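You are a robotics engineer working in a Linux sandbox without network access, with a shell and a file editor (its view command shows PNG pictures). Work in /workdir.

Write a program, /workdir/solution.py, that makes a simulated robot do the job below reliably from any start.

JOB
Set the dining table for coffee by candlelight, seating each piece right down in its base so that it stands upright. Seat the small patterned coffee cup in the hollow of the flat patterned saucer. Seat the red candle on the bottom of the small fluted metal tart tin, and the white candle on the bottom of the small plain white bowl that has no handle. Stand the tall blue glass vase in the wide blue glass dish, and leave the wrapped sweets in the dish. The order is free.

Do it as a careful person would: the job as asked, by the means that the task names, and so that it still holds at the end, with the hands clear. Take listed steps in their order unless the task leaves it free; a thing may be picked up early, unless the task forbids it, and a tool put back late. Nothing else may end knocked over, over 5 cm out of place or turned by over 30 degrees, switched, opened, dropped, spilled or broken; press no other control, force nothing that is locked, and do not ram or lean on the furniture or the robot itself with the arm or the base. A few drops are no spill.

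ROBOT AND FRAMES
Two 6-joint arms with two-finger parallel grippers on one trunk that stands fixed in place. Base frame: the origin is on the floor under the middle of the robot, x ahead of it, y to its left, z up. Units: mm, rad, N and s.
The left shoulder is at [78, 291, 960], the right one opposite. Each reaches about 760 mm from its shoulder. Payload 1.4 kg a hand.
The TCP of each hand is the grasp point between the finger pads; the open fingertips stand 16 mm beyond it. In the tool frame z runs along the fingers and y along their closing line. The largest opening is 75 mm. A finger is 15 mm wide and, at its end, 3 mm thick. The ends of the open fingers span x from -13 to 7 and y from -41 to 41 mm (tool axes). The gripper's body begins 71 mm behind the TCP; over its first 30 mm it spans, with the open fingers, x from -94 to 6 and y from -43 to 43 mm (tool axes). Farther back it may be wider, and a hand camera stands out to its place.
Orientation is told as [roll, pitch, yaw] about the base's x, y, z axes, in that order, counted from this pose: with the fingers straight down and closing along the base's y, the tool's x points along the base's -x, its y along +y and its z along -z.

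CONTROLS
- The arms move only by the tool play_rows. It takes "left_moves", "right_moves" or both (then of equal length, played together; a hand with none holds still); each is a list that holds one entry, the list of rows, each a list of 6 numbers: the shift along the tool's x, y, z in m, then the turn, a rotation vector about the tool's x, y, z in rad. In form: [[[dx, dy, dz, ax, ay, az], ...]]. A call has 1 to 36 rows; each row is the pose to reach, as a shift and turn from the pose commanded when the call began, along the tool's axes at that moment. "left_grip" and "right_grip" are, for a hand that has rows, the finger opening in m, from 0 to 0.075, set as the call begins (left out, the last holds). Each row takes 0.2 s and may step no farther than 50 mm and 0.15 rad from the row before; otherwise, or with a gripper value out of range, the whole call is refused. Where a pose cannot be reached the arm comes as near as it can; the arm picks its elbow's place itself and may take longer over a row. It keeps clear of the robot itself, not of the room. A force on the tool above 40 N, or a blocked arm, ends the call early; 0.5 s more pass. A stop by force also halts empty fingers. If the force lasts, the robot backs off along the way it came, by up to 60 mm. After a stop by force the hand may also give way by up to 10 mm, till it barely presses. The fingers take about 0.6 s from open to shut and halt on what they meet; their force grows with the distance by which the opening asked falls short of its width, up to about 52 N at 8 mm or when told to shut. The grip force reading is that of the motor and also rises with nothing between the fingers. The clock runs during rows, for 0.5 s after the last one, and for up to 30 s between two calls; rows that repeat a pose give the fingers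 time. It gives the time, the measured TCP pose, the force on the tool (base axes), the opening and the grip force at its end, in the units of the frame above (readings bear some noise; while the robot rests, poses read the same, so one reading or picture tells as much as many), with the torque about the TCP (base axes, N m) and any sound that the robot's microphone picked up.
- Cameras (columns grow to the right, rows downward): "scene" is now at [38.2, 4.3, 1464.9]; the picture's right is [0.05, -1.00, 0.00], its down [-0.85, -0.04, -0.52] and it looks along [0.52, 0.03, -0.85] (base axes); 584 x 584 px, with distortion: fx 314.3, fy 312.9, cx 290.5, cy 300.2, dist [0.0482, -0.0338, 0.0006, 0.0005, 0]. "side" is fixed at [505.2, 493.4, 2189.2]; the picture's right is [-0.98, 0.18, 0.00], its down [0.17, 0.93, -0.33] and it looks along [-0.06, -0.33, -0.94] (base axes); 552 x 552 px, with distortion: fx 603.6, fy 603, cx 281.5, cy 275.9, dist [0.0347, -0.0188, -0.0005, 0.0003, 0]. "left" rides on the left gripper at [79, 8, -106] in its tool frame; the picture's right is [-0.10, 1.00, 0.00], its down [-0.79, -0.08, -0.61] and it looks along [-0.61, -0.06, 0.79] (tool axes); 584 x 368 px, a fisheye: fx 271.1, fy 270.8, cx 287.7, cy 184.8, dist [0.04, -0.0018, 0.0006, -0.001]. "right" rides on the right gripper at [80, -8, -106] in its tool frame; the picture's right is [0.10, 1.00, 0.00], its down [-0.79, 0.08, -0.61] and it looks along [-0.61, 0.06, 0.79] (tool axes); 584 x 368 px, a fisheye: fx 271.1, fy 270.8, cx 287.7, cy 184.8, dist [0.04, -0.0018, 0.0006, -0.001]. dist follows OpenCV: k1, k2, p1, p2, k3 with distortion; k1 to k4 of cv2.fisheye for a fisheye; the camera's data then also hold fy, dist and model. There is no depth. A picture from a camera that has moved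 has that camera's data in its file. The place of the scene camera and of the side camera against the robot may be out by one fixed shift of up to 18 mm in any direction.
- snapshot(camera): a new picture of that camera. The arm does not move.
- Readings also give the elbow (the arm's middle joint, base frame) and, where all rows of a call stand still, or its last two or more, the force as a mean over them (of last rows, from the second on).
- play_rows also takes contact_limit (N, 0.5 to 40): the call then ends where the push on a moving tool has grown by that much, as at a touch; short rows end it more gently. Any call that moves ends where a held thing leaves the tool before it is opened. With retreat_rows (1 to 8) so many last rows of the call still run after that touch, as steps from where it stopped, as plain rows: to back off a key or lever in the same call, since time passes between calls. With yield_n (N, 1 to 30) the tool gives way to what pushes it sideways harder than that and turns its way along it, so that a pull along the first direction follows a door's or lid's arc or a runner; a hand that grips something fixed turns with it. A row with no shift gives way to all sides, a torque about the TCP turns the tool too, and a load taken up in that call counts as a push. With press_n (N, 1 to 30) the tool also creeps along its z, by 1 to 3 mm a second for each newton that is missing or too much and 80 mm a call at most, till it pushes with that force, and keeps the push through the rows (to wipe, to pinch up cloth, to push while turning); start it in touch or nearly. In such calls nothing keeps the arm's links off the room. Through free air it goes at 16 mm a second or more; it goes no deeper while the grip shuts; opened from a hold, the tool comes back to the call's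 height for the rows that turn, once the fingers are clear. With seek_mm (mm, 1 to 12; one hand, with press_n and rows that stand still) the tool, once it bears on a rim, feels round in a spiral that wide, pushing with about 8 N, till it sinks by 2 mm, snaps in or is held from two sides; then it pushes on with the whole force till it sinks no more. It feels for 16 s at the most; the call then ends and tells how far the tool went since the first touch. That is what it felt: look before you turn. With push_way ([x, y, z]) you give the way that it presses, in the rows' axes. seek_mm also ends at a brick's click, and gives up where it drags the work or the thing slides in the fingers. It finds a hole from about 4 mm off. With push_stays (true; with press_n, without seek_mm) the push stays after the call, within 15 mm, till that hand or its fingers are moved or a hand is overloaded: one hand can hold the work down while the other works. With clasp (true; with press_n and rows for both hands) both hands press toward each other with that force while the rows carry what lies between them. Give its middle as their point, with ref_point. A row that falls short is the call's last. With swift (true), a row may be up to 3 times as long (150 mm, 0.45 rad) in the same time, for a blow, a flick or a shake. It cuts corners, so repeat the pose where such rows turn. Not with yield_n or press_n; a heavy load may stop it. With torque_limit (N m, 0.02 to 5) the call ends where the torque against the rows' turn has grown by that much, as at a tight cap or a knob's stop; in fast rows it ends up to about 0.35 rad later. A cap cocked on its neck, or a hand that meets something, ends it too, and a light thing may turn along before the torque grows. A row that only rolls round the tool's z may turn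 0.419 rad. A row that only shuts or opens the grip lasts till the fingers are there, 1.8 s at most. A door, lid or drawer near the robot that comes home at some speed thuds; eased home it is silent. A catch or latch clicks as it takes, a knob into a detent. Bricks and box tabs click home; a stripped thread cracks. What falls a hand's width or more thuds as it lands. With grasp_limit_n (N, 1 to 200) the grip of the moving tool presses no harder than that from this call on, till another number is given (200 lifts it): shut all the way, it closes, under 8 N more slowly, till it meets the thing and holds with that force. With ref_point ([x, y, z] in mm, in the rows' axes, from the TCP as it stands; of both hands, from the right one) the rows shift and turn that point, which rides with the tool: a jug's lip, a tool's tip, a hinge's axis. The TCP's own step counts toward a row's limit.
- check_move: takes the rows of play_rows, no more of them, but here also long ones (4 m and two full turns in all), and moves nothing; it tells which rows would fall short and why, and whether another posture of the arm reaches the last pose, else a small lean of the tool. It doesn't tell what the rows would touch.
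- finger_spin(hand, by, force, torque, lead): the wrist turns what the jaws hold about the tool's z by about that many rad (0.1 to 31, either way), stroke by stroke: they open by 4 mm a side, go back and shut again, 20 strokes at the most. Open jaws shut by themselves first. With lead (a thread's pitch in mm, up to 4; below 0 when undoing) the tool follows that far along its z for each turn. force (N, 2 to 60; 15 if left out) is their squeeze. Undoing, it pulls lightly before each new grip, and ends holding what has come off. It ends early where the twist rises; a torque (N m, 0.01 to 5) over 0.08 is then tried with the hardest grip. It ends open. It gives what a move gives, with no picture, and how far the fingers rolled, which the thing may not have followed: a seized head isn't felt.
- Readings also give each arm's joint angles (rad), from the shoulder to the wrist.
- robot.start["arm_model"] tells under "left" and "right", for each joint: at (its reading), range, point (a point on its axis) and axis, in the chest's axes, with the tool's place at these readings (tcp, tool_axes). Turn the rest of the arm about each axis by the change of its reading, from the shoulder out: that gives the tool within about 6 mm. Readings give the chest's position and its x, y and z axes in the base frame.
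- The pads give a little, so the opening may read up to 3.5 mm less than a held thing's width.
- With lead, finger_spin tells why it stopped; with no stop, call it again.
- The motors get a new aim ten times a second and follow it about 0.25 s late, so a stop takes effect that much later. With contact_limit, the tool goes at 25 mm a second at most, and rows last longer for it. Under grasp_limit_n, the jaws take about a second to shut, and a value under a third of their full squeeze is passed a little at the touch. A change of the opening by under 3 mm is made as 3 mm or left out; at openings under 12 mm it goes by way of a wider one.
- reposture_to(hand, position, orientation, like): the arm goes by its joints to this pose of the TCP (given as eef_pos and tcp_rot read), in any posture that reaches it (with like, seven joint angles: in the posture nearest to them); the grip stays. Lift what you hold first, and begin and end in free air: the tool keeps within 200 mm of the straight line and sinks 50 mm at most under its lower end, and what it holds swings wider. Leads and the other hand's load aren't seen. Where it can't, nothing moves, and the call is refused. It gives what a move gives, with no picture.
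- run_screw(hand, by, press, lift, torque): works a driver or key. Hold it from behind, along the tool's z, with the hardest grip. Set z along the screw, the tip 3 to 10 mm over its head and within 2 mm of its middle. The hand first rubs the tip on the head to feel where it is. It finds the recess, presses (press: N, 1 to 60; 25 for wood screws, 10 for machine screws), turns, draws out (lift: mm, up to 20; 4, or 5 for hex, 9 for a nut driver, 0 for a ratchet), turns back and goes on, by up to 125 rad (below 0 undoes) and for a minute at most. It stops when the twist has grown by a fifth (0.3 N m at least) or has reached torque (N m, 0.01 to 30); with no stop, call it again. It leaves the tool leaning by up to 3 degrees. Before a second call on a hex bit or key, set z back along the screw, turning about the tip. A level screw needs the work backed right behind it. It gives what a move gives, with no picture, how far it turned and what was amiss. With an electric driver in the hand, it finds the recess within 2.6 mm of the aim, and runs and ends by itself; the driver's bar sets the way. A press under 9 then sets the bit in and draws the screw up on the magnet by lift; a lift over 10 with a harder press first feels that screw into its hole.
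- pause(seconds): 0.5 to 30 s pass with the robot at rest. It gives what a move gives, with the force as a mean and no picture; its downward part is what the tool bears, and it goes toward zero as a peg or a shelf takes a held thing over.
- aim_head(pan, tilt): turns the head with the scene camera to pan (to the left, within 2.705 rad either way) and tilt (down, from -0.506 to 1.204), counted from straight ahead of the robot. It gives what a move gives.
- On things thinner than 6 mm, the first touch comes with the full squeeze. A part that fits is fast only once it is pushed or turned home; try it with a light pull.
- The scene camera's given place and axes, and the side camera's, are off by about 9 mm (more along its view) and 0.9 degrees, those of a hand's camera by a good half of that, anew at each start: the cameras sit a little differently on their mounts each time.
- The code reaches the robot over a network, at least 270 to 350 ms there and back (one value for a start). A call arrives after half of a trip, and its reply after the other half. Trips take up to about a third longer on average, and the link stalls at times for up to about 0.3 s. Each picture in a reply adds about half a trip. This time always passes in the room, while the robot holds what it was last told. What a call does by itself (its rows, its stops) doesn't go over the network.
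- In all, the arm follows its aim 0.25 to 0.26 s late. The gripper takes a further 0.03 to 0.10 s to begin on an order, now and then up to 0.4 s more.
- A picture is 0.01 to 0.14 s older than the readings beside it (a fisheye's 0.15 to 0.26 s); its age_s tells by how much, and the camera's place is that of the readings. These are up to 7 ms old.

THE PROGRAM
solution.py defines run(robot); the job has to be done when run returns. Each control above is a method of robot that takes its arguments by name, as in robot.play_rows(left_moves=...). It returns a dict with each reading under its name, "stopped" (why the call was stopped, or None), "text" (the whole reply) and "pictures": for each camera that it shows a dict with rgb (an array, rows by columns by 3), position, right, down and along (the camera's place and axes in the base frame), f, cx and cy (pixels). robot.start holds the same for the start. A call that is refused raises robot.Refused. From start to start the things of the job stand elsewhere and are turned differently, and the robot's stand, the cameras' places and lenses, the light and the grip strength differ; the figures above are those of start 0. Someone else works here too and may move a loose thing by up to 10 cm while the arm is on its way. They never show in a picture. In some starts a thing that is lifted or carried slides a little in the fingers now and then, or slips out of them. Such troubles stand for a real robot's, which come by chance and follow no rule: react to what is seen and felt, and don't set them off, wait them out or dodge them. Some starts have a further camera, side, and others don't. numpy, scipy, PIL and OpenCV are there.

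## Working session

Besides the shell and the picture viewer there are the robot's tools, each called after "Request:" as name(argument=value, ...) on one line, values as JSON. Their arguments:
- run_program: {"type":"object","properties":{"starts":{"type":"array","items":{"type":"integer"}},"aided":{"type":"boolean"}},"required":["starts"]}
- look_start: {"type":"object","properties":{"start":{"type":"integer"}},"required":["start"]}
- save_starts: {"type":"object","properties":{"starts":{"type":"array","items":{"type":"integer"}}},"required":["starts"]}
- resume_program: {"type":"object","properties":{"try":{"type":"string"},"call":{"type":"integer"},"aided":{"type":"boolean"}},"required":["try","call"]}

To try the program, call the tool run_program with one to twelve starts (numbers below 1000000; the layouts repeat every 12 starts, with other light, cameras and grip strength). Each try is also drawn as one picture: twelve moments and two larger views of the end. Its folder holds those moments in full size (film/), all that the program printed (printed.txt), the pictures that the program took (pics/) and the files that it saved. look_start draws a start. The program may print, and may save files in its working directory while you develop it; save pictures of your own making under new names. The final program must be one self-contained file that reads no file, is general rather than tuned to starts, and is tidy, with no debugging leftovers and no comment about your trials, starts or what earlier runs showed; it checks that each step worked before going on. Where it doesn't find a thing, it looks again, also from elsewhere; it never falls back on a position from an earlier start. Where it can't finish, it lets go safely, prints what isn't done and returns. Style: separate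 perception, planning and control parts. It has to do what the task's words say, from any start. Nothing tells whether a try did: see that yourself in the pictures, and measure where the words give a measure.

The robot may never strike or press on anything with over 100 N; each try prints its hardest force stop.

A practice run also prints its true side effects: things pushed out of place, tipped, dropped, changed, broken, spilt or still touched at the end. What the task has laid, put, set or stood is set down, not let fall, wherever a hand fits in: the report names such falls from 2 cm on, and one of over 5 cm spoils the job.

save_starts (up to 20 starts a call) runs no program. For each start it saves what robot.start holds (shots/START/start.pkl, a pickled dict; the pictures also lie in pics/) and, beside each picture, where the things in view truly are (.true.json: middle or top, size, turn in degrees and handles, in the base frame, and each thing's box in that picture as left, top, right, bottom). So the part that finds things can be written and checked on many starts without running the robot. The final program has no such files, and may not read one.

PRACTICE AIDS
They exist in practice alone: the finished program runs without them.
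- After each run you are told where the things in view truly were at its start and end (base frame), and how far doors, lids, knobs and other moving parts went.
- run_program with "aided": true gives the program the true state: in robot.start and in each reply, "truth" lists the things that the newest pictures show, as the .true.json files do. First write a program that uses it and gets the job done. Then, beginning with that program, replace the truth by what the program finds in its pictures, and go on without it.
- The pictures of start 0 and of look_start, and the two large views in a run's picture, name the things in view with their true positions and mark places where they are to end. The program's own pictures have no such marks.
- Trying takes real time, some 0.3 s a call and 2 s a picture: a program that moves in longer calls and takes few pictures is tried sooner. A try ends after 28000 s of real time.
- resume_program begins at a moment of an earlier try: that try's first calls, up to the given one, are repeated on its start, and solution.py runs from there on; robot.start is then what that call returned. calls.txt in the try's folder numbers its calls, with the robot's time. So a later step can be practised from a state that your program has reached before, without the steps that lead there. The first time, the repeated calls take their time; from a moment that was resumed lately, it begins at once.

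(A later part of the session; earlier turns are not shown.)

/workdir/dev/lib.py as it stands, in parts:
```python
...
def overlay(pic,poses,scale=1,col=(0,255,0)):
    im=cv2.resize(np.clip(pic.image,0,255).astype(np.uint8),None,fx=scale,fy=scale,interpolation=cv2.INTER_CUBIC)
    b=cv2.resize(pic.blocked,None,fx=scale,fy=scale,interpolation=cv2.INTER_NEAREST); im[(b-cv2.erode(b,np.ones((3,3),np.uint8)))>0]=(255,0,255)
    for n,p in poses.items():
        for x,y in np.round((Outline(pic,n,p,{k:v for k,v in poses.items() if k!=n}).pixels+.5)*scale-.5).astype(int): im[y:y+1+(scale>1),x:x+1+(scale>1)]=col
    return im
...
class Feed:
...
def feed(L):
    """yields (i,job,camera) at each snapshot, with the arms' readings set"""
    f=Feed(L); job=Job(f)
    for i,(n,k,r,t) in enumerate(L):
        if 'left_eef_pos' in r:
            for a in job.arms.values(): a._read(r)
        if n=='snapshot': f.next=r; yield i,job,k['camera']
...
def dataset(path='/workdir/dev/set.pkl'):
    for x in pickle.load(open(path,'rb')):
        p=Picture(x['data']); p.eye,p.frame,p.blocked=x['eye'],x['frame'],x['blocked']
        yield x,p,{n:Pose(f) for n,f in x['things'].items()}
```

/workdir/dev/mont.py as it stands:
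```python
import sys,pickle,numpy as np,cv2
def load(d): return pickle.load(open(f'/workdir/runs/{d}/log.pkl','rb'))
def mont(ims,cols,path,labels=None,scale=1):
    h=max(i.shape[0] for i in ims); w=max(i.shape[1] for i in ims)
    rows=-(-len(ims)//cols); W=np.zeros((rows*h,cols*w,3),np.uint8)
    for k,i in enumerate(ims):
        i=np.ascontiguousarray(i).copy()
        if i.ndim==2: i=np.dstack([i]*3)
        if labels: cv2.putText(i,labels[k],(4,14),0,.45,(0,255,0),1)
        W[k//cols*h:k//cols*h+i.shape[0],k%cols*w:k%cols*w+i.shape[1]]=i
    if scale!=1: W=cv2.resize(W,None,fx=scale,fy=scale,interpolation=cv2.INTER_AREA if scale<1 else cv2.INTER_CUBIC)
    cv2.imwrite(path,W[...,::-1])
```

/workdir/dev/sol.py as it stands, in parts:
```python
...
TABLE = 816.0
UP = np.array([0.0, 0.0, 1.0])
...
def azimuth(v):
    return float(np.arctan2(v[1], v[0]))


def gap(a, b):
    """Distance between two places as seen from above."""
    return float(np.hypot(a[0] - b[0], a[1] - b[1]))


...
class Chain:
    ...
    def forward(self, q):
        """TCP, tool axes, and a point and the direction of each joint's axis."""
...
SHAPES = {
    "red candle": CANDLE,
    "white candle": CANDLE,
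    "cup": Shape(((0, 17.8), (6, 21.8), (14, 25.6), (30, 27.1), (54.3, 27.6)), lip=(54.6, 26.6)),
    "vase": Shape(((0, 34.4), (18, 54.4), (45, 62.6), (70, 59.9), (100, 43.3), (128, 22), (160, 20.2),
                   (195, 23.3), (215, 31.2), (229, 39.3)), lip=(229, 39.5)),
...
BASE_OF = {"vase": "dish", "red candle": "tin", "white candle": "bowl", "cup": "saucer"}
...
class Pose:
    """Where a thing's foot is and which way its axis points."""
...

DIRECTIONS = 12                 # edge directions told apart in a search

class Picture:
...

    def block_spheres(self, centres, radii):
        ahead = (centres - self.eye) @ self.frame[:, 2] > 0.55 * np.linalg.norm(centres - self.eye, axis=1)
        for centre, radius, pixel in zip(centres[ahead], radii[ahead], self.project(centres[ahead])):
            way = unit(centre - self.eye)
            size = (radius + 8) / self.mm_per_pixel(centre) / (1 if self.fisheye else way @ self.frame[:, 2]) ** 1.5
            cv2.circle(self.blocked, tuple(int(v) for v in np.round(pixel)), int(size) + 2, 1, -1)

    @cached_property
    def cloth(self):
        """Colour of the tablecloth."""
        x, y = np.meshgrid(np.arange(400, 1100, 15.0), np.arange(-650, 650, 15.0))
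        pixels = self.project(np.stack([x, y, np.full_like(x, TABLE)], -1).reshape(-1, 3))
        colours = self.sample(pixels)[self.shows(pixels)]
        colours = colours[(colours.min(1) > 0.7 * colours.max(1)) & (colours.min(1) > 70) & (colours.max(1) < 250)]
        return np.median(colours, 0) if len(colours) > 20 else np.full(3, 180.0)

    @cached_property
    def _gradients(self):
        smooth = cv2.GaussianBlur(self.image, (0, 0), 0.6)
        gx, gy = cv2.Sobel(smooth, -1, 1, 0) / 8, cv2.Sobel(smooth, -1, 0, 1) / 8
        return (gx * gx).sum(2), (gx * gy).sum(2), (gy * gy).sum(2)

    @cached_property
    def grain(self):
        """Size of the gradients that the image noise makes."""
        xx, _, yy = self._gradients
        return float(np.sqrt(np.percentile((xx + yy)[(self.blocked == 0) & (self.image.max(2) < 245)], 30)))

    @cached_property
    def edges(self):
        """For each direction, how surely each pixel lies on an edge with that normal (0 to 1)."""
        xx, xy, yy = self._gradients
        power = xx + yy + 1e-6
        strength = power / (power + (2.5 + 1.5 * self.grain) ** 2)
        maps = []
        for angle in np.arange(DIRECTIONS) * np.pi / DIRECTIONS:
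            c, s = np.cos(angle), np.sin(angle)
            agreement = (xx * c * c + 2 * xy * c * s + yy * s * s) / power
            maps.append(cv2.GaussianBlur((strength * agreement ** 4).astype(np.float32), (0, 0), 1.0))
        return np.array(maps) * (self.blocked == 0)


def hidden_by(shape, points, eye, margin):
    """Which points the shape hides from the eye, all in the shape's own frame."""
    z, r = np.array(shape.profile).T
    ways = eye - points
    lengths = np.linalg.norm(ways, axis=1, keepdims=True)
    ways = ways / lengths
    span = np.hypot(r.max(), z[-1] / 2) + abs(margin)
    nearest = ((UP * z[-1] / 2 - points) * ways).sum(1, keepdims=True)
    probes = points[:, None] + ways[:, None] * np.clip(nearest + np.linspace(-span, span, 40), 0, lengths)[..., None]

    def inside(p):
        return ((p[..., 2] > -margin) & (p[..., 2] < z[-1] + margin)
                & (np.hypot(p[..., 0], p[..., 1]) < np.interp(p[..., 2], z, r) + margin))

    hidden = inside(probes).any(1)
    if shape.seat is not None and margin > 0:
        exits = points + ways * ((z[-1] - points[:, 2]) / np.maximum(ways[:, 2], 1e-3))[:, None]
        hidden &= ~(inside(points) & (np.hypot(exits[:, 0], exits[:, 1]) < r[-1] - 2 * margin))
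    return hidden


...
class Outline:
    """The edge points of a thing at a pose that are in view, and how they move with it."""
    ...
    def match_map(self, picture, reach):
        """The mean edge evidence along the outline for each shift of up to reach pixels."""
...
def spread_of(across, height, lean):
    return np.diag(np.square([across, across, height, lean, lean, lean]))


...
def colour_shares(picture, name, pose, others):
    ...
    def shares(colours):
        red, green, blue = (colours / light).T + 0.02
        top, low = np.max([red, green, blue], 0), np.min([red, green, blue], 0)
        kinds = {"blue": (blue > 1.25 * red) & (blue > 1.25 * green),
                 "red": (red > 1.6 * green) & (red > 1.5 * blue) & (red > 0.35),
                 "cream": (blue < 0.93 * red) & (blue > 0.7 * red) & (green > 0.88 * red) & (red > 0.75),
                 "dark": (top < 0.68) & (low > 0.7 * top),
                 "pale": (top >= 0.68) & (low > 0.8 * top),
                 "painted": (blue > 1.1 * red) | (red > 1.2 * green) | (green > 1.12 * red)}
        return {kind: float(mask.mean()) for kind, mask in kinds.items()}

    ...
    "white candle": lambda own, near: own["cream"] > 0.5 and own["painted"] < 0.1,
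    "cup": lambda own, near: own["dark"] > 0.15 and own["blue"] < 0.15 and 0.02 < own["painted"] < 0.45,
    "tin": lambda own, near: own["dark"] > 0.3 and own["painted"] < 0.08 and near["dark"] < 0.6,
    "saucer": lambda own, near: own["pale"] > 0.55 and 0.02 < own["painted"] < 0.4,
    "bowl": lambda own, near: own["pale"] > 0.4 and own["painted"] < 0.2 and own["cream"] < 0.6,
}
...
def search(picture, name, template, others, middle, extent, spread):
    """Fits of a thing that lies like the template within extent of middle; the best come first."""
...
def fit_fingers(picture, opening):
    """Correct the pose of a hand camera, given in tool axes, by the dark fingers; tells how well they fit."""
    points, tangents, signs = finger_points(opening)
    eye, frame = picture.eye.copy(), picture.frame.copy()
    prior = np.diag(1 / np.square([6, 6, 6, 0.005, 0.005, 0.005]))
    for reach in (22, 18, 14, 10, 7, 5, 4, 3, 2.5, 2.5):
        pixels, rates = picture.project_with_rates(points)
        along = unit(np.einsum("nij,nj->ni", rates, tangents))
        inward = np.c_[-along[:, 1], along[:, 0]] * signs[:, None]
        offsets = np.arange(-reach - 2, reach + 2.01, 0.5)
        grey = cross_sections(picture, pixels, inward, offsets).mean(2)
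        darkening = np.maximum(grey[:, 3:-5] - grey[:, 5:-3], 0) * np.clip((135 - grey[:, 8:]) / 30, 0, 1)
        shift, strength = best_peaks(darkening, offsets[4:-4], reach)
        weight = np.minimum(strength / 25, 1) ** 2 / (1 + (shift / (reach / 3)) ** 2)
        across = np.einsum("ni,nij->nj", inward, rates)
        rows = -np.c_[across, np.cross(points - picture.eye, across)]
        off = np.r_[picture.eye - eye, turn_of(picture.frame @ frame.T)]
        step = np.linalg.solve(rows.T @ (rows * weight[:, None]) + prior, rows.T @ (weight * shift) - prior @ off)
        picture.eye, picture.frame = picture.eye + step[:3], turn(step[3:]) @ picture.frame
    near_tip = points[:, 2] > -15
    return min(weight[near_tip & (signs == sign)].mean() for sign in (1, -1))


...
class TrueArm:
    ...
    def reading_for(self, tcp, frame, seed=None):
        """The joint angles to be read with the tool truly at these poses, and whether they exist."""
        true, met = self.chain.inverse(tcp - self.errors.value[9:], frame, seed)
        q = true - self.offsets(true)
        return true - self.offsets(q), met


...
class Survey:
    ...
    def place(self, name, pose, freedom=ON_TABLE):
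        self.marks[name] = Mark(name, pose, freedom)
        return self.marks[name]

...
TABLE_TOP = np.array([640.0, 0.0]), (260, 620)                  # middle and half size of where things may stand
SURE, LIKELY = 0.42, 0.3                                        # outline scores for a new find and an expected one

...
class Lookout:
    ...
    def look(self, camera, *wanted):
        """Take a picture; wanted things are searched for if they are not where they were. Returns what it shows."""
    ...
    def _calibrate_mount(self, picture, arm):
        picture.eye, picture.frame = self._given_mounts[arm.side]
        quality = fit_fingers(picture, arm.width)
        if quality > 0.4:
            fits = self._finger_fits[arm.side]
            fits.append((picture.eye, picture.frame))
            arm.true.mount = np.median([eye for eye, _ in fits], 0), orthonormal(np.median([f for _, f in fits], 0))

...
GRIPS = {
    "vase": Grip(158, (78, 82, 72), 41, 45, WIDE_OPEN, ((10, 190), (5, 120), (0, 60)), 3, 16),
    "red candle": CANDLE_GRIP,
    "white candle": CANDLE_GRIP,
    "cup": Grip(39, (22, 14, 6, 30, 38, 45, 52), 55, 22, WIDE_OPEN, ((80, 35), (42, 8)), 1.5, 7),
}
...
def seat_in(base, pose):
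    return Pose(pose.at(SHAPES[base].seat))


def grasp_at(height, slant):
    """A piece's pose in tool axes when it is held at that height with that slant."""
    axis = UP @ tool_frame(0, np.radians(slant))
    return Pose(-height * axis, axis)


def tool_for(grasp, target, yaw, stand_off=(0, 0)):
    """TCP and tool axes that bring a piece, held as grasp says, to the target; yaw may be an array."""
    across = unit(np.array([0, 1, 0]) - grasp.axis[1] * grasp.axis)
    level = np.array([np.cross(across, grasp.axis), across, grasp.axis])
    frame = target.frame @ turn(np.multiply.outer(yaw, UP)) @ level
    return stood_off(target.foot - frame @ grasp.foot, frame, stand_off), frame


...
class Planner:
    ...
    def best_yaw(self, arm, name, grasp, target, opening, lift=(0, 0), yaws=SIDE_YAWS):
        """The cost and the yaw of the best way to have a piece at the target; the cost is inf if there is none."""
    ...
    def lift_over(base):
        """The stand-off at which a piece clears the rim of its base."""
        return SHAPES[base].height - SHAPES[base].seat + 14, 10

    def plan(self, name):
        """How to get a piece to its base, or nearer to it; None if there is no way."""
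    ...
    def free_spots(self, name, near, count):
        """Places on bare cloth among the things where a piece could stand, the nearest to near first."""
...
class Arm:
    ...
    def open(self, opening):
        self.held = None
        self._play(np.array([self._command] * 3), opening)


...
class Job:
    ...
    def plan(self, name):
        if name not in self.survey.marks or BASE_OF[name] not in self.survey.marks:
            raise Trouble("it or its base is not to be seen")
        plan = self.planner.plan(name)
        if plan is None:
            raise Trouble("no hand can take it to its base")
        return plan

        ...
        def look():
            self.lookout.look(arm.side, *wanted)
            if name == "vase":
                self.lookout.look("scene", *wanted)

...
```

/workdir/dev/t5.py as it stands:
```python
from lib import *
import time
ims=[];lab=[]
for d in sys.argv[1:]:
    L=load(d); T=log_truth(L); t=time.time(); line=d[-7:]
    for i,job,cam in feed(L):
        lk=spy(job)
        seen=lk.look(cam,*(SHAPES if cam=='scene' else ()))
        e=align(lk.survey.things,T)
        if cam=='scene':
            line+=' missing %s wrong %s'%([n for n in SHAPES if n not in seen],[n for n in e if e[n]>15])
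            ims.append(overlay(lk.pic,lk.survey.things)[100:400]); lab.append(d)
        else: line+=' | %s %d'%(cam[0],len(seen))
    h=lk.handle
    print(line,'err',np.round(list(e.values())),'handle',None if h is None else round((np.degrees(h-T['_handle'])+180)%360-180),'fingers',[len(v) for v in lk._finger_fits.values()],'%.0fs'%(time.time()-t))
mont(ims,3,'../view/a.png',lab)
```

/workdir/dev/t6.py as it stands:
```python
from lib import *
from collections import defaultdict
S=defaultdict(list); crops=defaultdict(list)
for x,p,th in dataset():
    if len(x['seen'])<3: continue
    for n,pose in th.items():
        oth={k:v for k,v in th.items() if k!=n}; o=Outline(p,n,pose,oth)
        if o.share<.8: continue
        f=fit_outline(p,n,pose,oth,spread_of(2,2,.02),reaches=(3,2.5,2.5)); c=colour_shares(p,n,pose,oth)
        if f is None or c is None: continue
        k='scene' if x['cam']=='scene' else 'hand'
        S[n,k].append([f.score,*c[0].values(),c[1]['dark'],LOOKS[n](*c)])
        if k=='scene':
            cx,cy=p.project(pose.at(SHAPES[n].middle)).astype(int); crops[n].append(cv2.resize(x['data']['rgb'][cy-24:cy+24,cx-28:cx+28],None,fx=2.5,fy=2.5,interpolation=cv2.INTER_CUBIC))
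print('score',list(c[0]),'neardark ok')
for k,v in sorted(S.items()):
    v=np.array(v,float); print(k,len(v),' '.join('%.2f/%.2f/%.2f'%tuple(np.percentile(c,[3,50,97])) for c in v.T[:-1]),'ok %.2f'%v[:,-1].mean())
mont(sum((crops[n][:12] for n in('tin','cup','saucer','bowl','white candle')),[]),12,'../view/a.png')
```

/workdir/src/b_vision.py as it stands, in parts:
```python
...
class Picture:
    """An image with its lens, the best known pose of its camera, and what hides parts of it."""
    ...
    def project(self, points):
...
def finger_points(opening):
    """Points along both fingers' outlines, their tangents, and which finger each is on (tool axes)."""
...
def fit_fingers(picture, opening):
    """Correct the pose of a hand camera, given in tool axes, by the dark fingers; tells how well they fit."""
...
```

View /workdir/view/a.png

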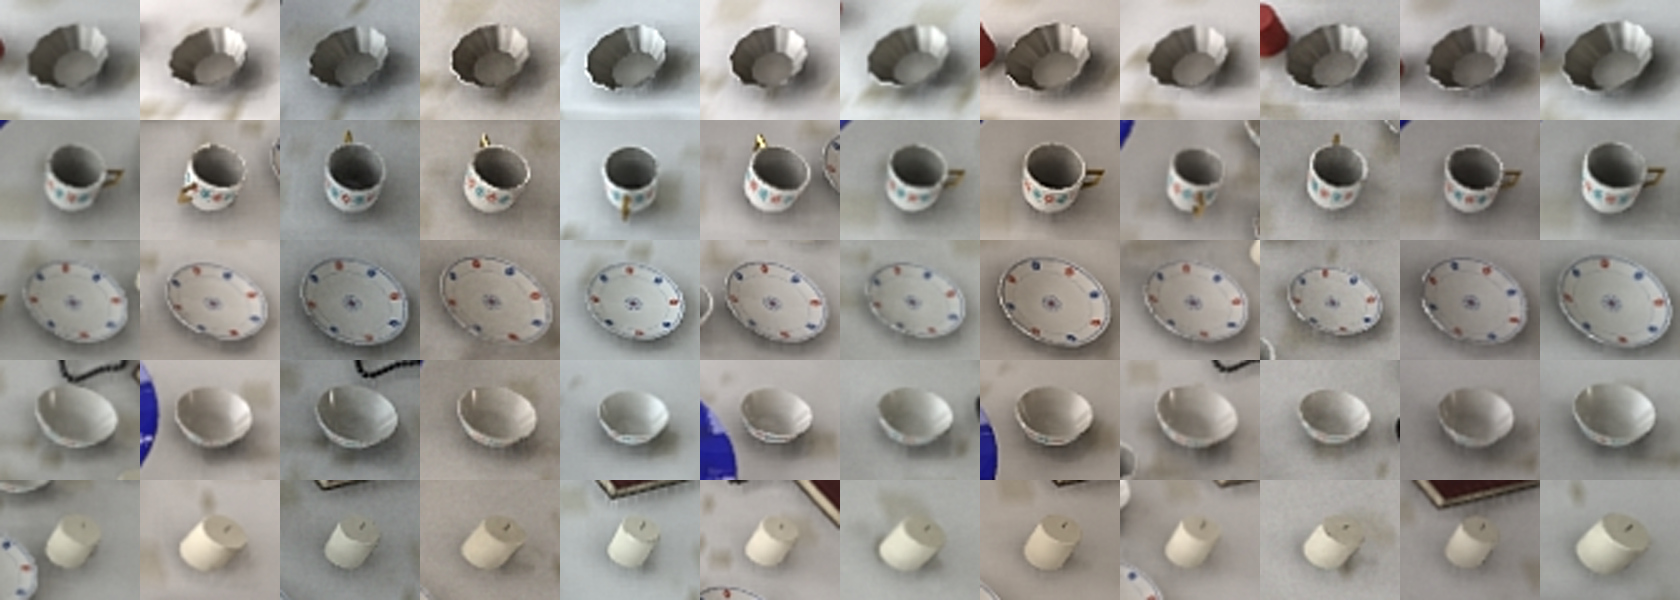

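```bash
cd /workdir; python3 - <<'E'
p='src/b_vision.py'; s=open(p).read()
a=s.index('    @cached_property\n    def _gradients'); b=s.index('def hidden_by')
s=s[:a]+'''    @cached_property
    def _gradients(self):
        gx, gy = cv2.Sobel(self.image, -1, 1, 0) / 8, cv2.Sobel(self.image, -1, 0, 1) / 8
        return (gx * gx).sum(2), (gx * gy).sum(2), (gy * gy).sum(2)

    @cached_property
    def grain(self):
        """Size of the gradients that the image noise makes."""
        xx, _, yy = self._gradients
        return float(np.sqrt(np.percentile((xx + yy)[(self.blocked == 0) & (self.image.max(2) < 245)], 30)))

    @cached_property
    def edges(self):
        """For each direction, how surely each pixel lies on a crisp edge with that normal (0 to 1)."""
        xx, xy, yy = self._gradients
        maps = []
        for angle in np.arange(DIRECTIONS) * np.pi / DIRECTIONS:
            c, s = np.cos(angle), np.sin(angle)
            power = np.maximum(xx * c * c + 2 * xy * c * s + yy * s * s, 0).astype(np.float32)
            slope = np.sqrt(power)
            before, after = (cv2.warpAffine(slope, np.array([[1, 0, d * c], [0, 1, d * s]]), slope.shape[::-1])
                             for d in (-EDGE_D, EDGE_D))
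            crisp = np.maximum(slope - EDGE_K * np.minimum(before, after), 0)
            strength = crisp ** 2 / (crisp ** 2 + (EDGE_T + 1.0 * self.grain) ** 2)
            maps.append(cv2.GaussianBlur(strength * (power / (xx + yy + 1e-6)) ** 4, (0, 0), 0.9))
        return np.array(maps) * (self.blocked == 0)


'''+s[b:]
s=s.replace("DIRECTIONS = 12 ","EDGE_D, EDGE_K, EDGE_T = 2.5, 1.2, 2.0\nDIRECTIONS = 12 ")
s=s.replace('''"painted": (blue > 1.1 * red) | (red > 1.2 * green) | (green > 1.12 * red)}''','''"painted": ((blue > 1.05 * red) | (red > 1.09 * green) | (green > 1.06 * red)) & (top > 0.55)}''')
open(p,'w').write(s)
E
cd dev; cat > t7.py <<'E'
from lib import *
import sol
from collections import defaultdict
for par in eval(sys.argv[1]):
  sol.EDGE_D,sol.EDGE_K,sol.EDGE_T=par
  S=defaultdict(list)
  for x,p,th in dataset():
    if len(x['seen'])<3 or not x['run'].startswith('004'): continue
    for n in ('tin','cup','saucer','bowl','white candle'):
        pose=th[n]; oth={k:v for k,v in th.items() if k!=n}; o=Outline(p,n,pose,oth)
        if o.share<.8: continue
        m=o.match_map(p,22); r=np.hypot(*(np.indices(m.shape)-22))
        S[n,x['cam']=='scene'].append([m[r<=2].max(),m[r>4].max()])
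  print(par)
  for k,v in sorted(S.items()):
    v=np.array(v); print('  ',k,'true %.2f/%.2f ratio %.2f/%.2f'%(v[:,0].min(),np.median(v[:,0]),(v[:,0]/v[:,1]).min(),np.median(v[:,0]/v[:,1])),end='' if not k[1] else '\n')
E
python3 t7.py "[(2.5,0,2.5),(2.5,1.2,2),(2.5,1.5,3),(2,1.2,2),(3,1.5,4)]"
```

```text
(2.5, 0, 2.5)
   ('bowl', False) true 0.52/0.70 ratio 1.23/1.69   ('bowl', True) true 0.62/0.67 ratio 1.25/1.42
   ('cup', False) true 0.54/0.67 ratio 1.19/1.44   ('cup', True) true 0.56/0.64 ratio 1.22/1.37
   ('saucer', False) true 0.33/0.61 ratio 0.87/1.19   ('saucer', True) true 0.45/0.55 ratio 1.03/1.19
   ('tin', False) true 0.46/0.57 ratio 0.91/1.14   ('tin', True) true 0.53/0.61 ratio 0.89/0.98
   ('white candle', False) true 0.45/0.55 ratio 1.17/1.39   ('white candle', True) true 0.49/0.54 ratio 1.31/1.47
(2.5, 1.2, 2)
   ('bowl', False) true 0.42/0.65 ratio 1.18/1.97   ('bowl', True) true 0.58/0.63 ratio 1.94/2.10
   ('cup', False) true 0.46/0.61 ratio 1.43/1.84   ('cup', True) true 0.50/0.59 ratio 1.43/1.95
   ('saucer', False) true 0.25/0.48 ratio 0.88/1.27   ('saucer', True) true 0.35/0.47 ratio 1.32/1.64
   ('tin', False) true 0.41/0.53 ratio 1.38/1.66   ('tin', True) true 0.50/0.58 ratio 1.21/1.53
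   ('white candle', False) true 0.39/0.48 ratio 1.18/1.61   ('white candle', True) true 0.42/0.47 ratio 1.56/1.73
(2.5, 1.5, 3)
   ('bowl', False) true 0.36/0.61 ratio 1.11/2.07   ('bowl', True) true 0.55/0.59 ratio 2.03/2.32
   ('cup', False) true 0.41/0.57 ratio 1.51/1.98   ('cup', True) true 0.46/0.56 ratio 1.64/2.11
   ('saucer', False) true 0.21/0.42 ratio 0.81/1.28   ('saucer', True) true 0.29/0.40 ratio 1.56/1.83
   ('tin', False) true 0.38/0.51 ratio 1.51/1.74   ('tin', True) true 0.47/0.56 ratio 1.64/1.96
   ('white candle', False) true 0.34/0.44 ratio 1.10/1.67   ('white candle', True) true 0.37/0.42 ratio 1.72/1.80
(2, 1.2, 2)
   ('bowl', False) true 0.42/0.63 ratio 1.17/1.95   ('bowl', True) true 0.57/0.61 ratio 1.92/2.17
   ('cup', False) true 0.46/0.60 ratio 1.47/1.83   ('cup', True) true 0.48/0.58 ratio 1.46/1.92
   ('saucer', False) true 0.26/0.45 ratio 0.89/1.26   ('saucer', True) true 0.34/0.46 ratio 1.44/1.66
   ('tin', False) true 0.41/0.52 ratio 1.45/1.66   ('tin', True) true 0.50/0.58 ratio 1.33/1.76
   ('white candle', False) true 0.39/0.48 ratio 1.11/1.62   ('white candle', True) true 0.42/0.47 ratio 1.62/1.75
(3, 1.5, 4)
   ('bowl', False) true 0.34/0.62 ratio 1.07/2.09   ('bowl', True) true 0.54/0.60 ratio 2.11/2.39
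   ('cup', False) true 0.39/0.57 ratio 1.49/2.03   ('cup', True) true 0.46/0.56 ratio 1.69/2.10
   ('saucer', False) true 0.21/0.43 ratio 0.80/1.32   ('saucer', True) true 0.28/0.39 ratio 1.53/1.88
   ('tin', False) true 0.37/0.51 ratio 1.51/1.77   ('tin', True) true 0.46/0.55 ratio 1.50/1.93
   ('white candle', False) true 0.32/0.43 ratio 1.13/1.64   ('white candle', True) true 0.36/0.41 ratio 1.72/1.79
```

```bash
cd /workdir; sed -i 's/^EDGE_D, EDGE_K, EDGE_T = .*\n//; s/(-EDGE_D, EDGE_D)/(-2.3, 2.3)/; s/EDGE_K \*/1.5 */; s/(EDGE_T + 1.0 \* self.grain)/(1.8 + self.grain)/; /^EDGE_D/d' src/b_vision.py; cd dev; cat > t8.py <<'E'
from lib import *
ims=[];lab=[]
for x,p,th in dataset():
    if x['cam']=='scene' or x['run'][-2:] not in('16','14','23'): continue
    L=load(x['run']); job=Job(Feed(L)); q=Picture(x['data']); q.eye,q.frame=job.lookout._given_mounts[x['cam']]; e0=q.eye
    k=fit_fingers(q,75.)
    im=overlay(p,th)
    for u,v in np.round(q.project(finger_points(75)[0])).astype(int): im[v,u]=(255,255,0)
    ims.append(im); lab.append('%s %s q%.2f %s'%(x['run'][-2:],x['cam'],k,q.eye-e0))
mont(ims,3,'../view/a.png',lab)
E
python3 t8.py
```

```text
(no output)
```

View /workdir/view/a.png

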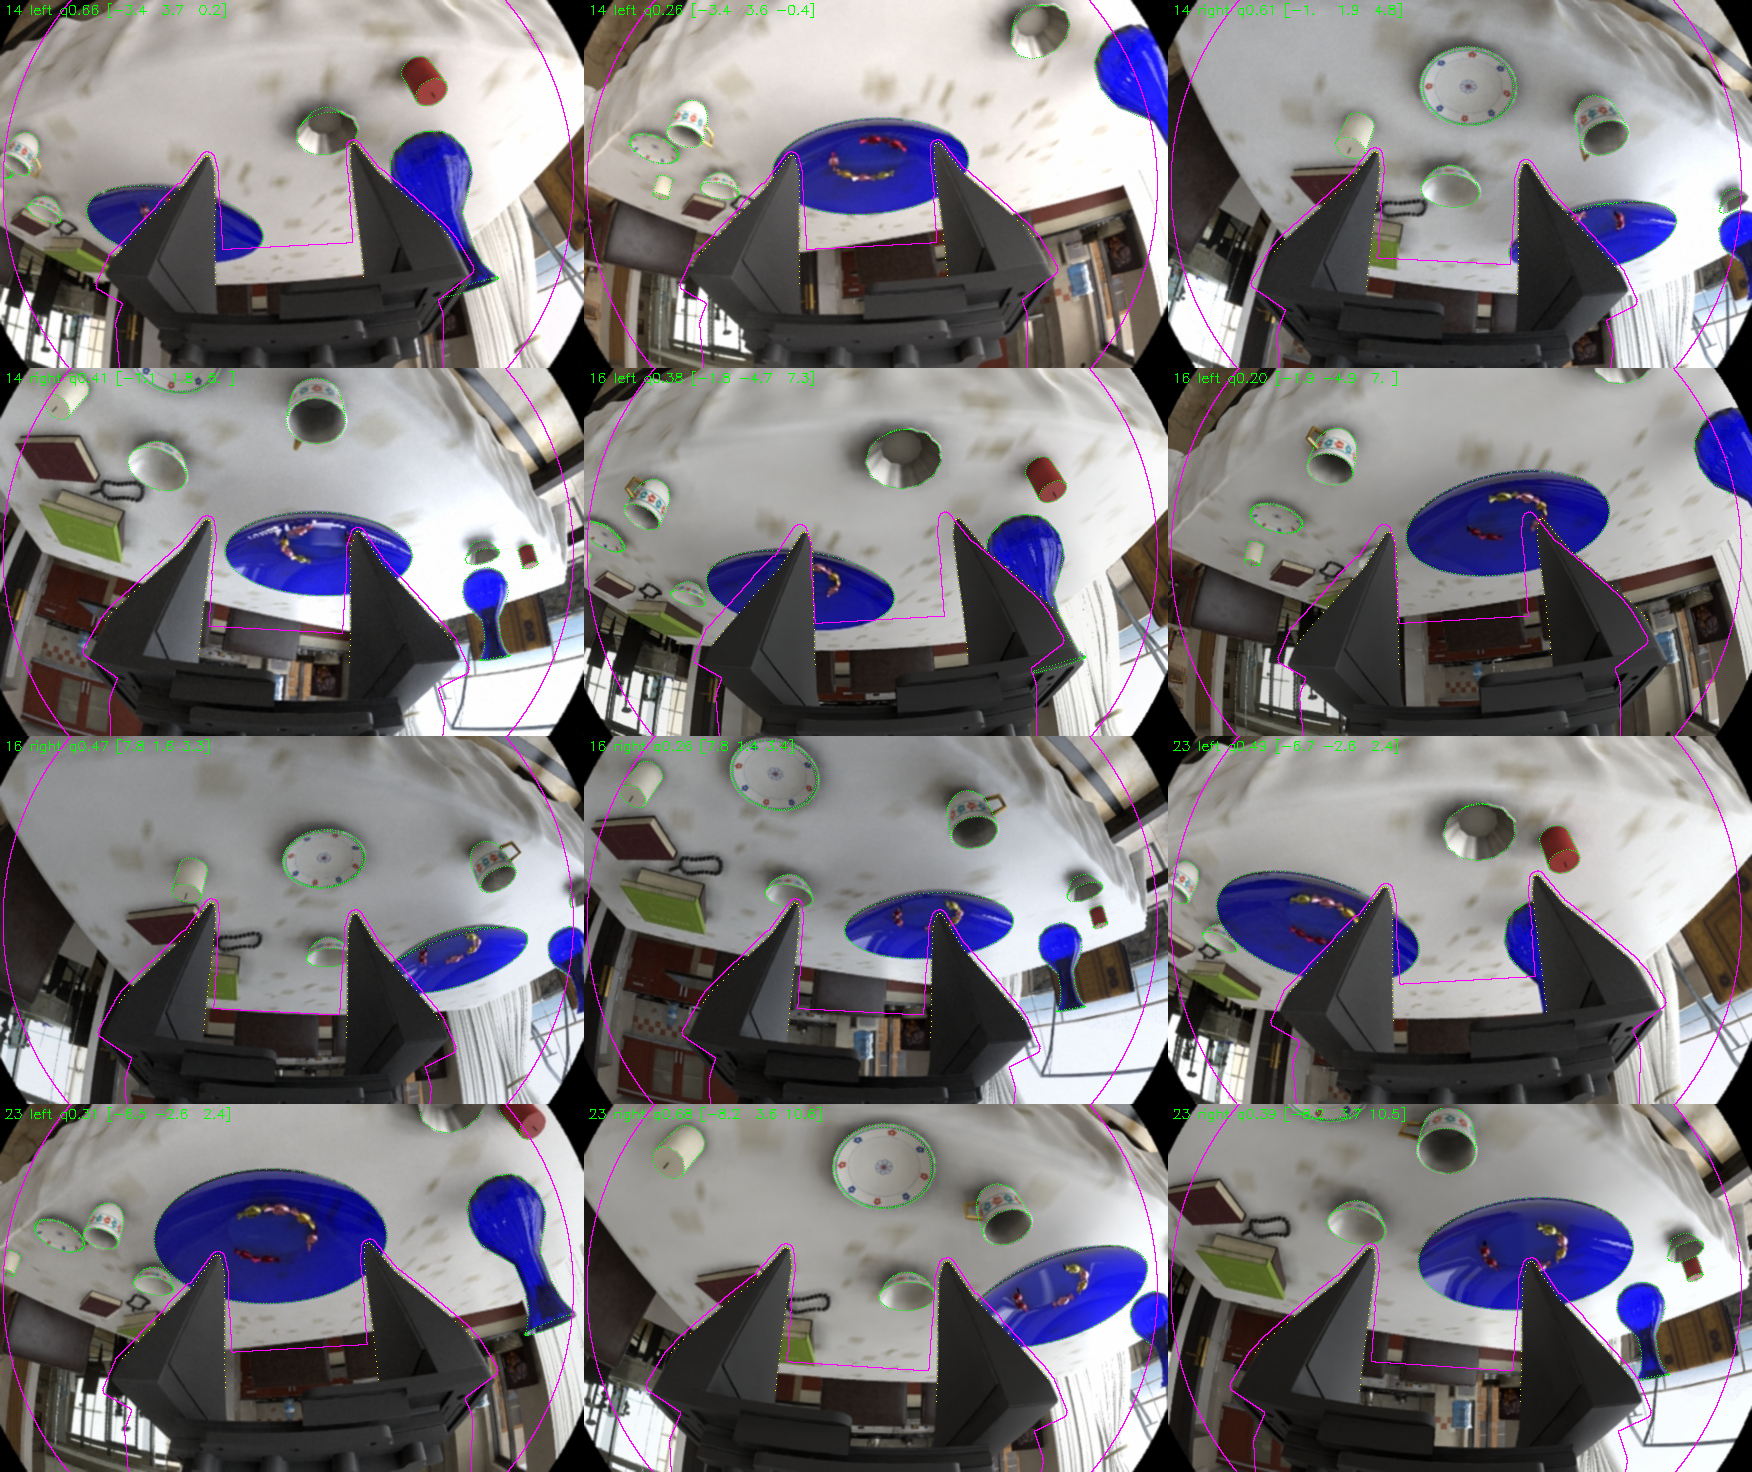

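```bash
cd /workdir; python3 - <<'E'
p='src/b_vision.py'; s=open(p).read()
s=s.replace("offsets).mean(2)\n        darkening","offsets).max(2)\n        darkening")
s=s.replace('''"cup": lambda own, near: own["dark"] > 0.15 and own["blue"] < 0.15 and 0.02 < own["painted"] < 0.45,''','''"cup": lambda own, near: own["blue"] < 0.1 and own["red"] < 0.1 and 0.03 < own["painted"] < 0.45,''')
s=s.replace('''"tin": lambda own, near: own["dark"] > 0.3 and own["painted"] < 0.08 and near["dark"] < 0.6,''','''"tin": lambda own, near: own["dark"] > 0.4 and own["painted"] < 0.04 and near["dark"] < 0.55,''')
s=s.replace('''own["pale"] > 0.55 and 0.02 < own["painted"] < 0.4,''','''own["pale"] > 0.75 and 0.02 < own["painted"] < 0.4,''')
s=s.replace('''own["pale"] > 0.4 and own["painted"] < 0.2 and own["cream"] < 0.6,''','''own["pale"] > 0.5 and own["painted"] < 0.25 and own["cream"] < 0.6,''')
open(p,'w').write(s)
p='src/d_lookout.py'; s=open(p).read()
s=s.replace("SURE, LIKELY = 0.42, 0.3  ","SURE, LIKELY = 0.3, 0.24  ").replace("quality > 0.4","quality > 0.25")
open(p,'w').write(s)
E
cd dev; python3 t6.py | grep -v -e dish -e vase -e "red c"; python3 t5.py 004_start{12..23}
cat > t9.py <<'E'
from lib import *
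import sol
from collections import defaultdict
S=defaultdict(list)
for x,p,th in dataset():
    if len(x['seen'])<3 or not x['run'].startswith('004') or (x['cam']!='scene' and x['i']%2): continue
    for n in ('tin','cup','saucer','bowl','white candle','red candle','vase'):
        pose=th[n]; oth={k:v for k,v in th.items() if k!=n}; o=Outline(p,n,pose,oth)
        if o.share<.8 or (x['cam']!='scene' and gap(pose.foot,p.eye)>400): continue
        fits=search(p,n,Pose(TABLE*UP),{},*TABLE_TOP,spread_of(15,6,.03))
        tr=max([f.score for f in fits if gap(f.pose.foot,pose.foot)<8]+[0]); fa=max([f.score for f in fits if all(gap(f.pose.foot,v.foot)>40 for v in th.values())]+[0]); fo=max([f.score for f in fits if any(gap(f.pose.foot,v.foot)<40 for v in oth.values())]+[0])
        S[n,x['cam']=='scene'].append([tr,fa,fo])
for k,v in sorted(S.items()):
    v=np.array(v); print(k,len(v),'true',np.sort(v[:,0])[:4].round(2).tolist(),'false',np.sort(v[:,1])[-3:].round(2).tolist(),'on other',np.sort(v[:,2])[-3:].round(2).tolist())
E
python3 t9.py
```

```text
score ['blue', 'red', 'cream', 'dark', 'pale', 'painted'] neardark ok
('bowl', 'hand') 64 0.45/0.63/0.74 0.00/0.00/0.02 0.00/0.00/0.00 0.04/0.10/0.37 0.00/0.01/0.36 0.63/0.94/1.00 0.04/0.09/0.20 0.02/0.23/0.38 ok 1.00
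('bowl', 'scene') 25 0.57/0.61/0.64 0.00/0.00/0.00 0.00/0.00/0.00 0.06/0.19/0.37 0.00/0.08/0.15 0.85/0.92/1.00 0.00/0.00/0.00 0.06/0.15/0.25 ok 1.00
('cup', 'hand') 54 0.47/0.61/0.67 0.00/0.00/0.00 0.00/0.00/0.01 0.00/0.03/0.10 0.00/0.48/0.92 0.04/0.47/0.93 0.05/0.13/0.34 0.00/0.13/0.25 ok 1.00
('cup', 'scene') 28 0.48/0.57/0.61 0.00/0.00/0.00 0.00/0.00/0.00 0.03/0.05/0.07 0.42/0.47/0.66 0.31/0.53/0.56 0.06/0.08/0.11 0.00/0.07/0.17 ok 1.00
('saucer', 'hand') 47 0.33/0.47/0.55 0.00/0.00/0.02 0.00/0.00/0.01 0.02/0.04/0.15 0.00/0.01/0.01 0.94/0.97/1.00 0.05/0.13/0.20 0.01/0.15/0.31 ok 1.00
('saucer', 'scene') 26 0.33/0.43/0.50 0.00/0.00/0.00 0.00/0.00/0.00 0.06/0.10/0.17 0.00/0.00/0.01 0.97/0.99/1.00 0.08/0.09/0.11 0.00/0.00/0.08 ok 1.00
('tin', 'hand') 50 0.43/0.54/0.64 0.00/0.00/0.00 0.00/0.00/0.00 0.00/0.00/0.02 0.56/0.70/0.93 0.07/0.30/0.44 0.00/0.00/0.04 0.03/0.23/0.31 ok 0.96
('tin', 'scene') 28 0.53/0.61/0.64 0.00/0.00/0.00 0.00/0.00/0.00 0.00/0.00/0.02 0.60/0.75/0.81 0.19/0.25/0.40 0.00/0.00/0.00 0.19/0.22/0.29 ok 1.00
('white candle', 'hand') 53 0.38/0.49/0.63 0.00/0.00/0.00 0.00/0.00/0.00 0.78/0.97/1.00 0.00/0.00/0.01 0.99/1.00/1.00 0.00/0.00/0.00 0.00/0.00/0.08 ok 1.00
('white candle', 'scene') 24 0.37/0.45/0.50 0.00/0.00/0.00 0.00/0.00/0.00 0.95/1.00/1.00 0.00/0.00/0.00 1.00/1.00/1.00 0.00/0.00/0.00 0.00/0.00/0.00 ok 1.00
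start12 missing [] wrong [] | l 6 | l 8 | r 6 | r 8 err [1. 1. 1. 1. 1. 1. 1. 0.] handle 5 fingers [2, 2] 4s
start13 missing [] wrong [] | l 5 | l 8 | r 7 | r 6 err [2. 2. 0. 1. 1. 1. 1. 0.] handle -4 fingers [2, 2] 4s
start14 missing [] wrong [] | l 5 | l 6 | r 6 | r 8 err [2. 2. 1. 2. 0. 1. 1. 0.] handle -2 fingers [2, 2] 4s
start15 missing [] wrong [] | l 5 | l 8 | r 7 | r 6 err [3. 3. 1. 2. 1. 1. 2. 0.] handle -4 fingers [1, 2] 3s
start16 missing [] wrong [] | l 7 | l 4 | r 5 | r 8 err [2. 2. 1. 2. 1. 1. 1. 0.] handle 0 fingers [2, 2] 4s
start17 missing [] wrong [] | l 5 | l 7 | r 7 | r 7 err [2. 2. 1. 1. 0. 1. 1. 0.] handle -1 fingers [2, 2] 3s
start18 missing [] wrong [] | l 6 | l 8 | r 6 | r 6 err [3. 3. 1. 1. 1. 1. 1. 1.] handle 0 fingers [2, 2] 4s
start19 missing [] wrong [] | l 5 | l 7 | r 5 | r 8 err [1. 2. 1. 1. 1. 1. 1. 0.] handle 5 fingers [2, 2] 3s
start20 missing [] wrong [] | l 7 | l 8 | r 7 | r 8 err [3. 3. 1. 2. 1. 3. 3. 0.] handle 3 fingers [2, 2] 3s
start21 missing [] wrong [] | l 7 | l 6 | r 5 | r 7 err [2. 2. 1. 2. 1. 1. 1. 0.] handle 2 fingers [2, 2] 4s
start22 missing [] wrong [] | l 5 | l 8 | r 6 | r 7 err [2. 3. 1. 2. 1. 1. 1. 0.] handle 5 fingers [2, 2] 4s
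start23 missing [] wrong [] | l 5 | l 8 | r 5 | r 6 err [2. 2. 1. 1. 1. 1. 1. 0.] handle 5 fingers [2, 2] 4s
('bowl', False) 10 true [0.62, 0.63, 0.64, 0.66] false [0.3, 0.32, 0.34] on other [0.47, 0.51, 0.52]
('bowl', True) 12 true [0.58, 0.59, 0.6, 0.6] false [0.33, 0.34, 0.34] on other [0.42, 0.45, 0.45]
('cup', False) 20 true [0.45, 0.56, 0.57, 0.57] false [0.37, 0.38, 0.4] on other [0.2, 0.26, 0.32]
('cup', True) 12 true [0.49, 0.52, 0.56, 0.56] false [0.33, 0.35, 0.37] on other [0.27, 0.27, 0.3]
('red candle', False) 3 true [0.8, 0.8, 0.82] false [0.0, 0.0, 0.0] on other [0.0, 0.0, 0.0]
('red candle', True) 12 true [0.68, 0.69, 0.7, 0.7] false [0.0, 0.0, 0.0] on other [0.0, 0.0, 0.0]
('saucer', False) 12 true [0.0, 0.0, 0.42, 0.44] false [0.36, 0.36, 0.38] on other [0.41, 0.41, 0.44]
('saucer', True) 12 true [0.34, 0.4, 0.41, 0.42] false [0.28, 0.29, 0.31] on other [0.0, 0.0, 0.21]
('tin', False) 4 true [0.0, 0.55, 0.58, 0.59] false [0.32, 0.37, 0.39] on other [0.0, 0.0, 0.0]
('tin', True) 12 true [0.48, 0.53, 0.53, 0.55] false [0.25, 0.27, 0.29] on other [0.35, 0.38, 0.39]
('vase', False) 1 true [0.73] false [0.35] on other [0.0]
('vase', True) 12 true [0.76, 0.76, 0.77, 0.78] false [0.23, 0.25, 0.26] on other [0.0, 0.0, 0.0]
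('white candle', False) 11 true [0.0, 0.4, 0.4, 0.46] false [0.35, 0.39, 0.41] on other [0.0, 0.0, 0.0]
('white candle', True) 12 true [0.4, 0.41, 0.44, 0.44] false [0.18, 0.39, 0.46] on other [0.0, 0.0, 0.0]
```

```bash
cd /workdir/dev; cat > t10.py <<'E'
from lib import *
import time
for s in range(12,24):
    L=load(f'004_start{s}')
    for i,job,cam in feed(L):
        job.lookout.look(cam,*(SHAPES if cam=='scene' else ()))
    t=time.time(); line=str(s)
    for n,b in BASE_OF.items():
        for leg in range(2):
            p=job.planner.plan(n)
            if p is None: line+=f' | {n} NONE'; break
            a=job.arms[p.side]; th=job.survey.things; tgt=p.spot or seat_in(b,th[b]); lift=(25,0) if p.spot else job.planner.lift_over(b)
            c1,_=job.planner.best_yaw(a,n,p.grasp,th[n],75,(25,0)); c2,y2=job.planner.best_yaw(a,n,p.grasp,tgt,GRIPS[n].release,lift)
            line+=' | %s %s s%.0f y%.0f,%.0f c%.1f,%.1f'%(n[:4],p.side[0],np.degrees(np.arccos(-p.grasp.axis[2])),np.degrees(p.yaw-azimuth(th[n].foot-a.chain.pivot)),np.degrees(y2-azimuth(tgt.foot-a.chain.pivot)),c1,c2)+(' spot %s'%p.spot.foot[:2] if p.spot else '')
            job.survey.place(n,tgt)
            if not p.spot: break
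    print(line,'%.0fs'%(time.time()-t))
E
python3 t10.py
```

```text
12 | vase l s82 y-10,0 c1.6,1.6 | red  l s14 y0,0 c0.7,5.3 | whit r s30 y-10,0 c0.7,4.3 | cup r s22 y42,0 c2.9,2.3 2s
13 | vase l s82 y0,0 c1.5,1.6 | red  l s36 y0,0 c0.6,5.3 | whit r s36 y0,-10 c0.6,4.5 | cup r s22 y-30,0 c2.7,2.3 2s
14 | vase l s82 y10,0 c1.6,1.5 | red  l s14 y0,0 c0.7,5.4 | whit r s30 y0,0 c0.7,4.3 | cup r s22 y0,0 c2.3,2.3 2s
15 | vase NONE | red  l s14 y0,0 c0.7,5.3 | whit r s36 y0,10 c0.6,4.3 | cup r s22 y0,0 c2.3,2.3 2s
16 | vase l s82 y0,0 c1.5,1.5 | red  l s14 y0,0 c0.8,5.3 | white candle NONE | cup r s22 y-10,0 c2.4,2.3 2s
17 | vase l s82 y0,0 c1.5,1.5 | red  l s14 y0,0 c0.7,5.4 | whit r s53 y20,0 c0.8,5.0 | cup r s22 y0,0 c2.3,2.3 2s
18 | vase l s82 y0,0 c1.5,1.6 | red  l s36 y0,0 c0.6,5.3 | whit r s42 y0,0 c0.6,4.6 | cup r s22 y30,0 c2.7,2.3 2s
19 | vase l s82 y10,0 c1.6,1.6 | red  l s14 y20,0 c0.9,5.3 | whit r s46 y0,0 c0.6,4.7 | cup r s22 y42,0 c2.9,2.3 2s
20 | vase l s82 y0,0 c1.5,1.5 | red  l s36 y0,0 c0.6,5.3 | whit r s36 y0,0 c0.6,4.3 | cup r s22 y0,0 c2.3,2.3 2s
21 | vase l s82 y10,0 c1.6,1.6 | red  l s14 y10,0 c0.8,5.3 | whit r s53 y0,0 c0.7,4.9 | cup r s22 y0,0 c2.3,2.4 2s
22 | vase l s82 y10,0 c1.6,1.6 | red  l s14 y10,0 c0.9,5.3 | whit r s36 y0,0 c0.6,4.4 | cup r s22 y42,0 c2.9,2.3 2s
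23 | vase l s82 y0,0 c1.5,1.6 | red  l s14 y0,0 c0.7,5.3 | whit r s36 y0,0 c0.6,4.4 | cup r s22 y42,0 c2.9,2.3 2s
```

```bash
cd /workdir/dev; cat > t11.py <<'E'
from lib import *
np.set_printoptions(precision=2)
for s,n in((15,'vase'),(16,'white candle')):
    L=load(f'004_start{s}')
    for i,job,cam in feed(L):
        job.lookout.look(cam,*(SHAPES if cam=='scene' else ()))
    a=job.arms['right']; th=job.survey.things; b=BASE_OF[n]; tgt=seat_in(b,th[b]); g=GRIPS[n]
    print(n,gap(tgt.foot,a.chain.pivot),np.degrees(a.true.errors.value[:9]),a.true.errors.value[9:])
    for sl in ((66,72,78,82,88) if n=='vase' else (50,53,56,59)):
        gr=grasp_at(g.height,sl); yaw=azimuth(tgt.foot-a.chain.pivot); out=[]
        for off in (job.planner.lift_over(b),(0,0),*g.stand_offs):
            p,R=tool_for(gr,tgt,yaw,off); q,met=a.true.reading_for(p,R); out.append('%.2f(%.0f)'%(q[2],np.linalg.norm(a.true.pose(q)[0]-p)))
        print(sl,out,job.planner.best_yaw(a,n,gr,tgt,g.release,job.planner.lift_over(b))[0],job.planner.best_yaw(a,n,gr,th[n],75,(25,0))[0])
    if n=='vase': print([p.foot[:2] for p in job.planner.free_spots(n,np.array([450,0]),24)])
ch=a.chain
for q3 in (.6,.5,.4,.3,.25,.2,.15,.1):
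    _,_,P,_=ch.forward(np.array([0,1.2,q3,0,1.57,0])); print(q3,np.linalg.norm(P[3]-P[1]))
E
python3 t11.py
```

```text
vase 759.227758445298 [-0.46  0.66 -1.61  0.47 -1.59 -1.32  0.46 -0.17  0.08] [ 0.17 -0.06  0.89]
66 ['0.53(57)', '0.53(46)', '1.73(0)', '1.31(0)', '0.73(0)'] inf inf
72 ['0.53(38)', '0.53(28)', '1.85(0)', '1.46(0)', '0.99(0)'] inf inf
78 ['0.53(21)', '0.07(12)', '1.95(0)', '1.58(0)', '1.15(0)'] inf inf
82 ['0.56(11)', '0.27(0)', '2.00(0)', '1.64(0)', '1.23(0)'] inf inf
88 ['0.61(0)', '0.68(0)', '2.07(0)', '1.71(0)', '1.32(0)'] inf inf
[array([460., -20.]), array([480.,  20.]), array([500., -20.]), array([460., -60.]), array([480.,  60.]), array([520.,  20.]), array([500., -60.]), array([520.,  60.]), array([ 460., -100.]), array([480., 100.]), array([ 500., -100.]), array([520., 100.]), array([560.,  60.]), array([ 460., -140.]), array([ 500., -140.]), array([560., 100.]), array([ 540., -120.]), array([ 540., -160.]), array([580., 140.]), array([620., 140.]), array([ 560., -200.]), array([600., 180.]), array([640., 180.]), array([620., 220.])]
white candle 706.6473737280573 [-0.28  0.56 -1.46 -1.84 -2.51 -2.57  0.28 -0.22  0.1 ] [0.54 0.26 0.13]
50 ['0.53(22)', '0.53(24)', '0.06(52)', '0.53(25)'] inf 0.6399052312871019
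53 ['0.06(19)', '0.53(14)', '0.56(0)', '0.53(14)'] inf 0.7160569660004964
56 ['0.48(0)', '0.30(0)', '0.78(0)', '0.36(0)'] inf inf
59 ['0.72(0)', '0.66(0)', '0.93(0)', '0.68(0)'] 5.37937291603576 inf
0.6 507.949799352317
0.5 511.93106654663825
0.4 514.6334667092805
0.3 516.0502343530839
0.25 516.2752715827523
0.2 516.1778226764297
0.15 515.757948632343
0.1 515.0159122718419
```

```bash
cd /workdir/dev; cat > t12.py <<'E'
from lib import *
L=load('003_start3'); ims=[]
for i,job,cam in feed(L):
    if L[i][3]!='show': continue
    p=Picture(L[i][2]['pictures'][cam]); a=job.arms['right']; tcp,R=a.pose
    c=p.project(tcp+R@[20,0,-80]).astype(int); S=3; H=95
    im=cv2.resize(np.pad(L[i][2]['pictures'][cam]['rgb'],((200,200),(200,200),(0,0)))[c[1]+200-H:c[1]+200+H,c[0]+200-H:c[0]+200+H],None,fx=S,fy=S,interpolation=cv2.INTER_CUBIC)
    im=(255*(im/255)**.6).astype(np.uint8)
    ax=a.true.mount[1]; ctr=np.array([88,-8,-116])
    for s in product((-12,12),repeat=3):
        u=(p.project(tcp+R@(ctr+ax@s))-c+H+.5)*S; cv2.circle(im,tuple(int(v) for v in u),2,(0,255,0),-1)
    for s in ([6,37.5,16],[6,-37.5,16]):
        u=(p.project(tcp+R@s)-c+H+.5)*S; cv2.circle(im,tuple(int(v) for v in u),2,(255,0,0),-1)
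    ims.append(im)
mont(ims,3,'../view/a.png')
E
python3 t12.py
```

```text
(no output)
```

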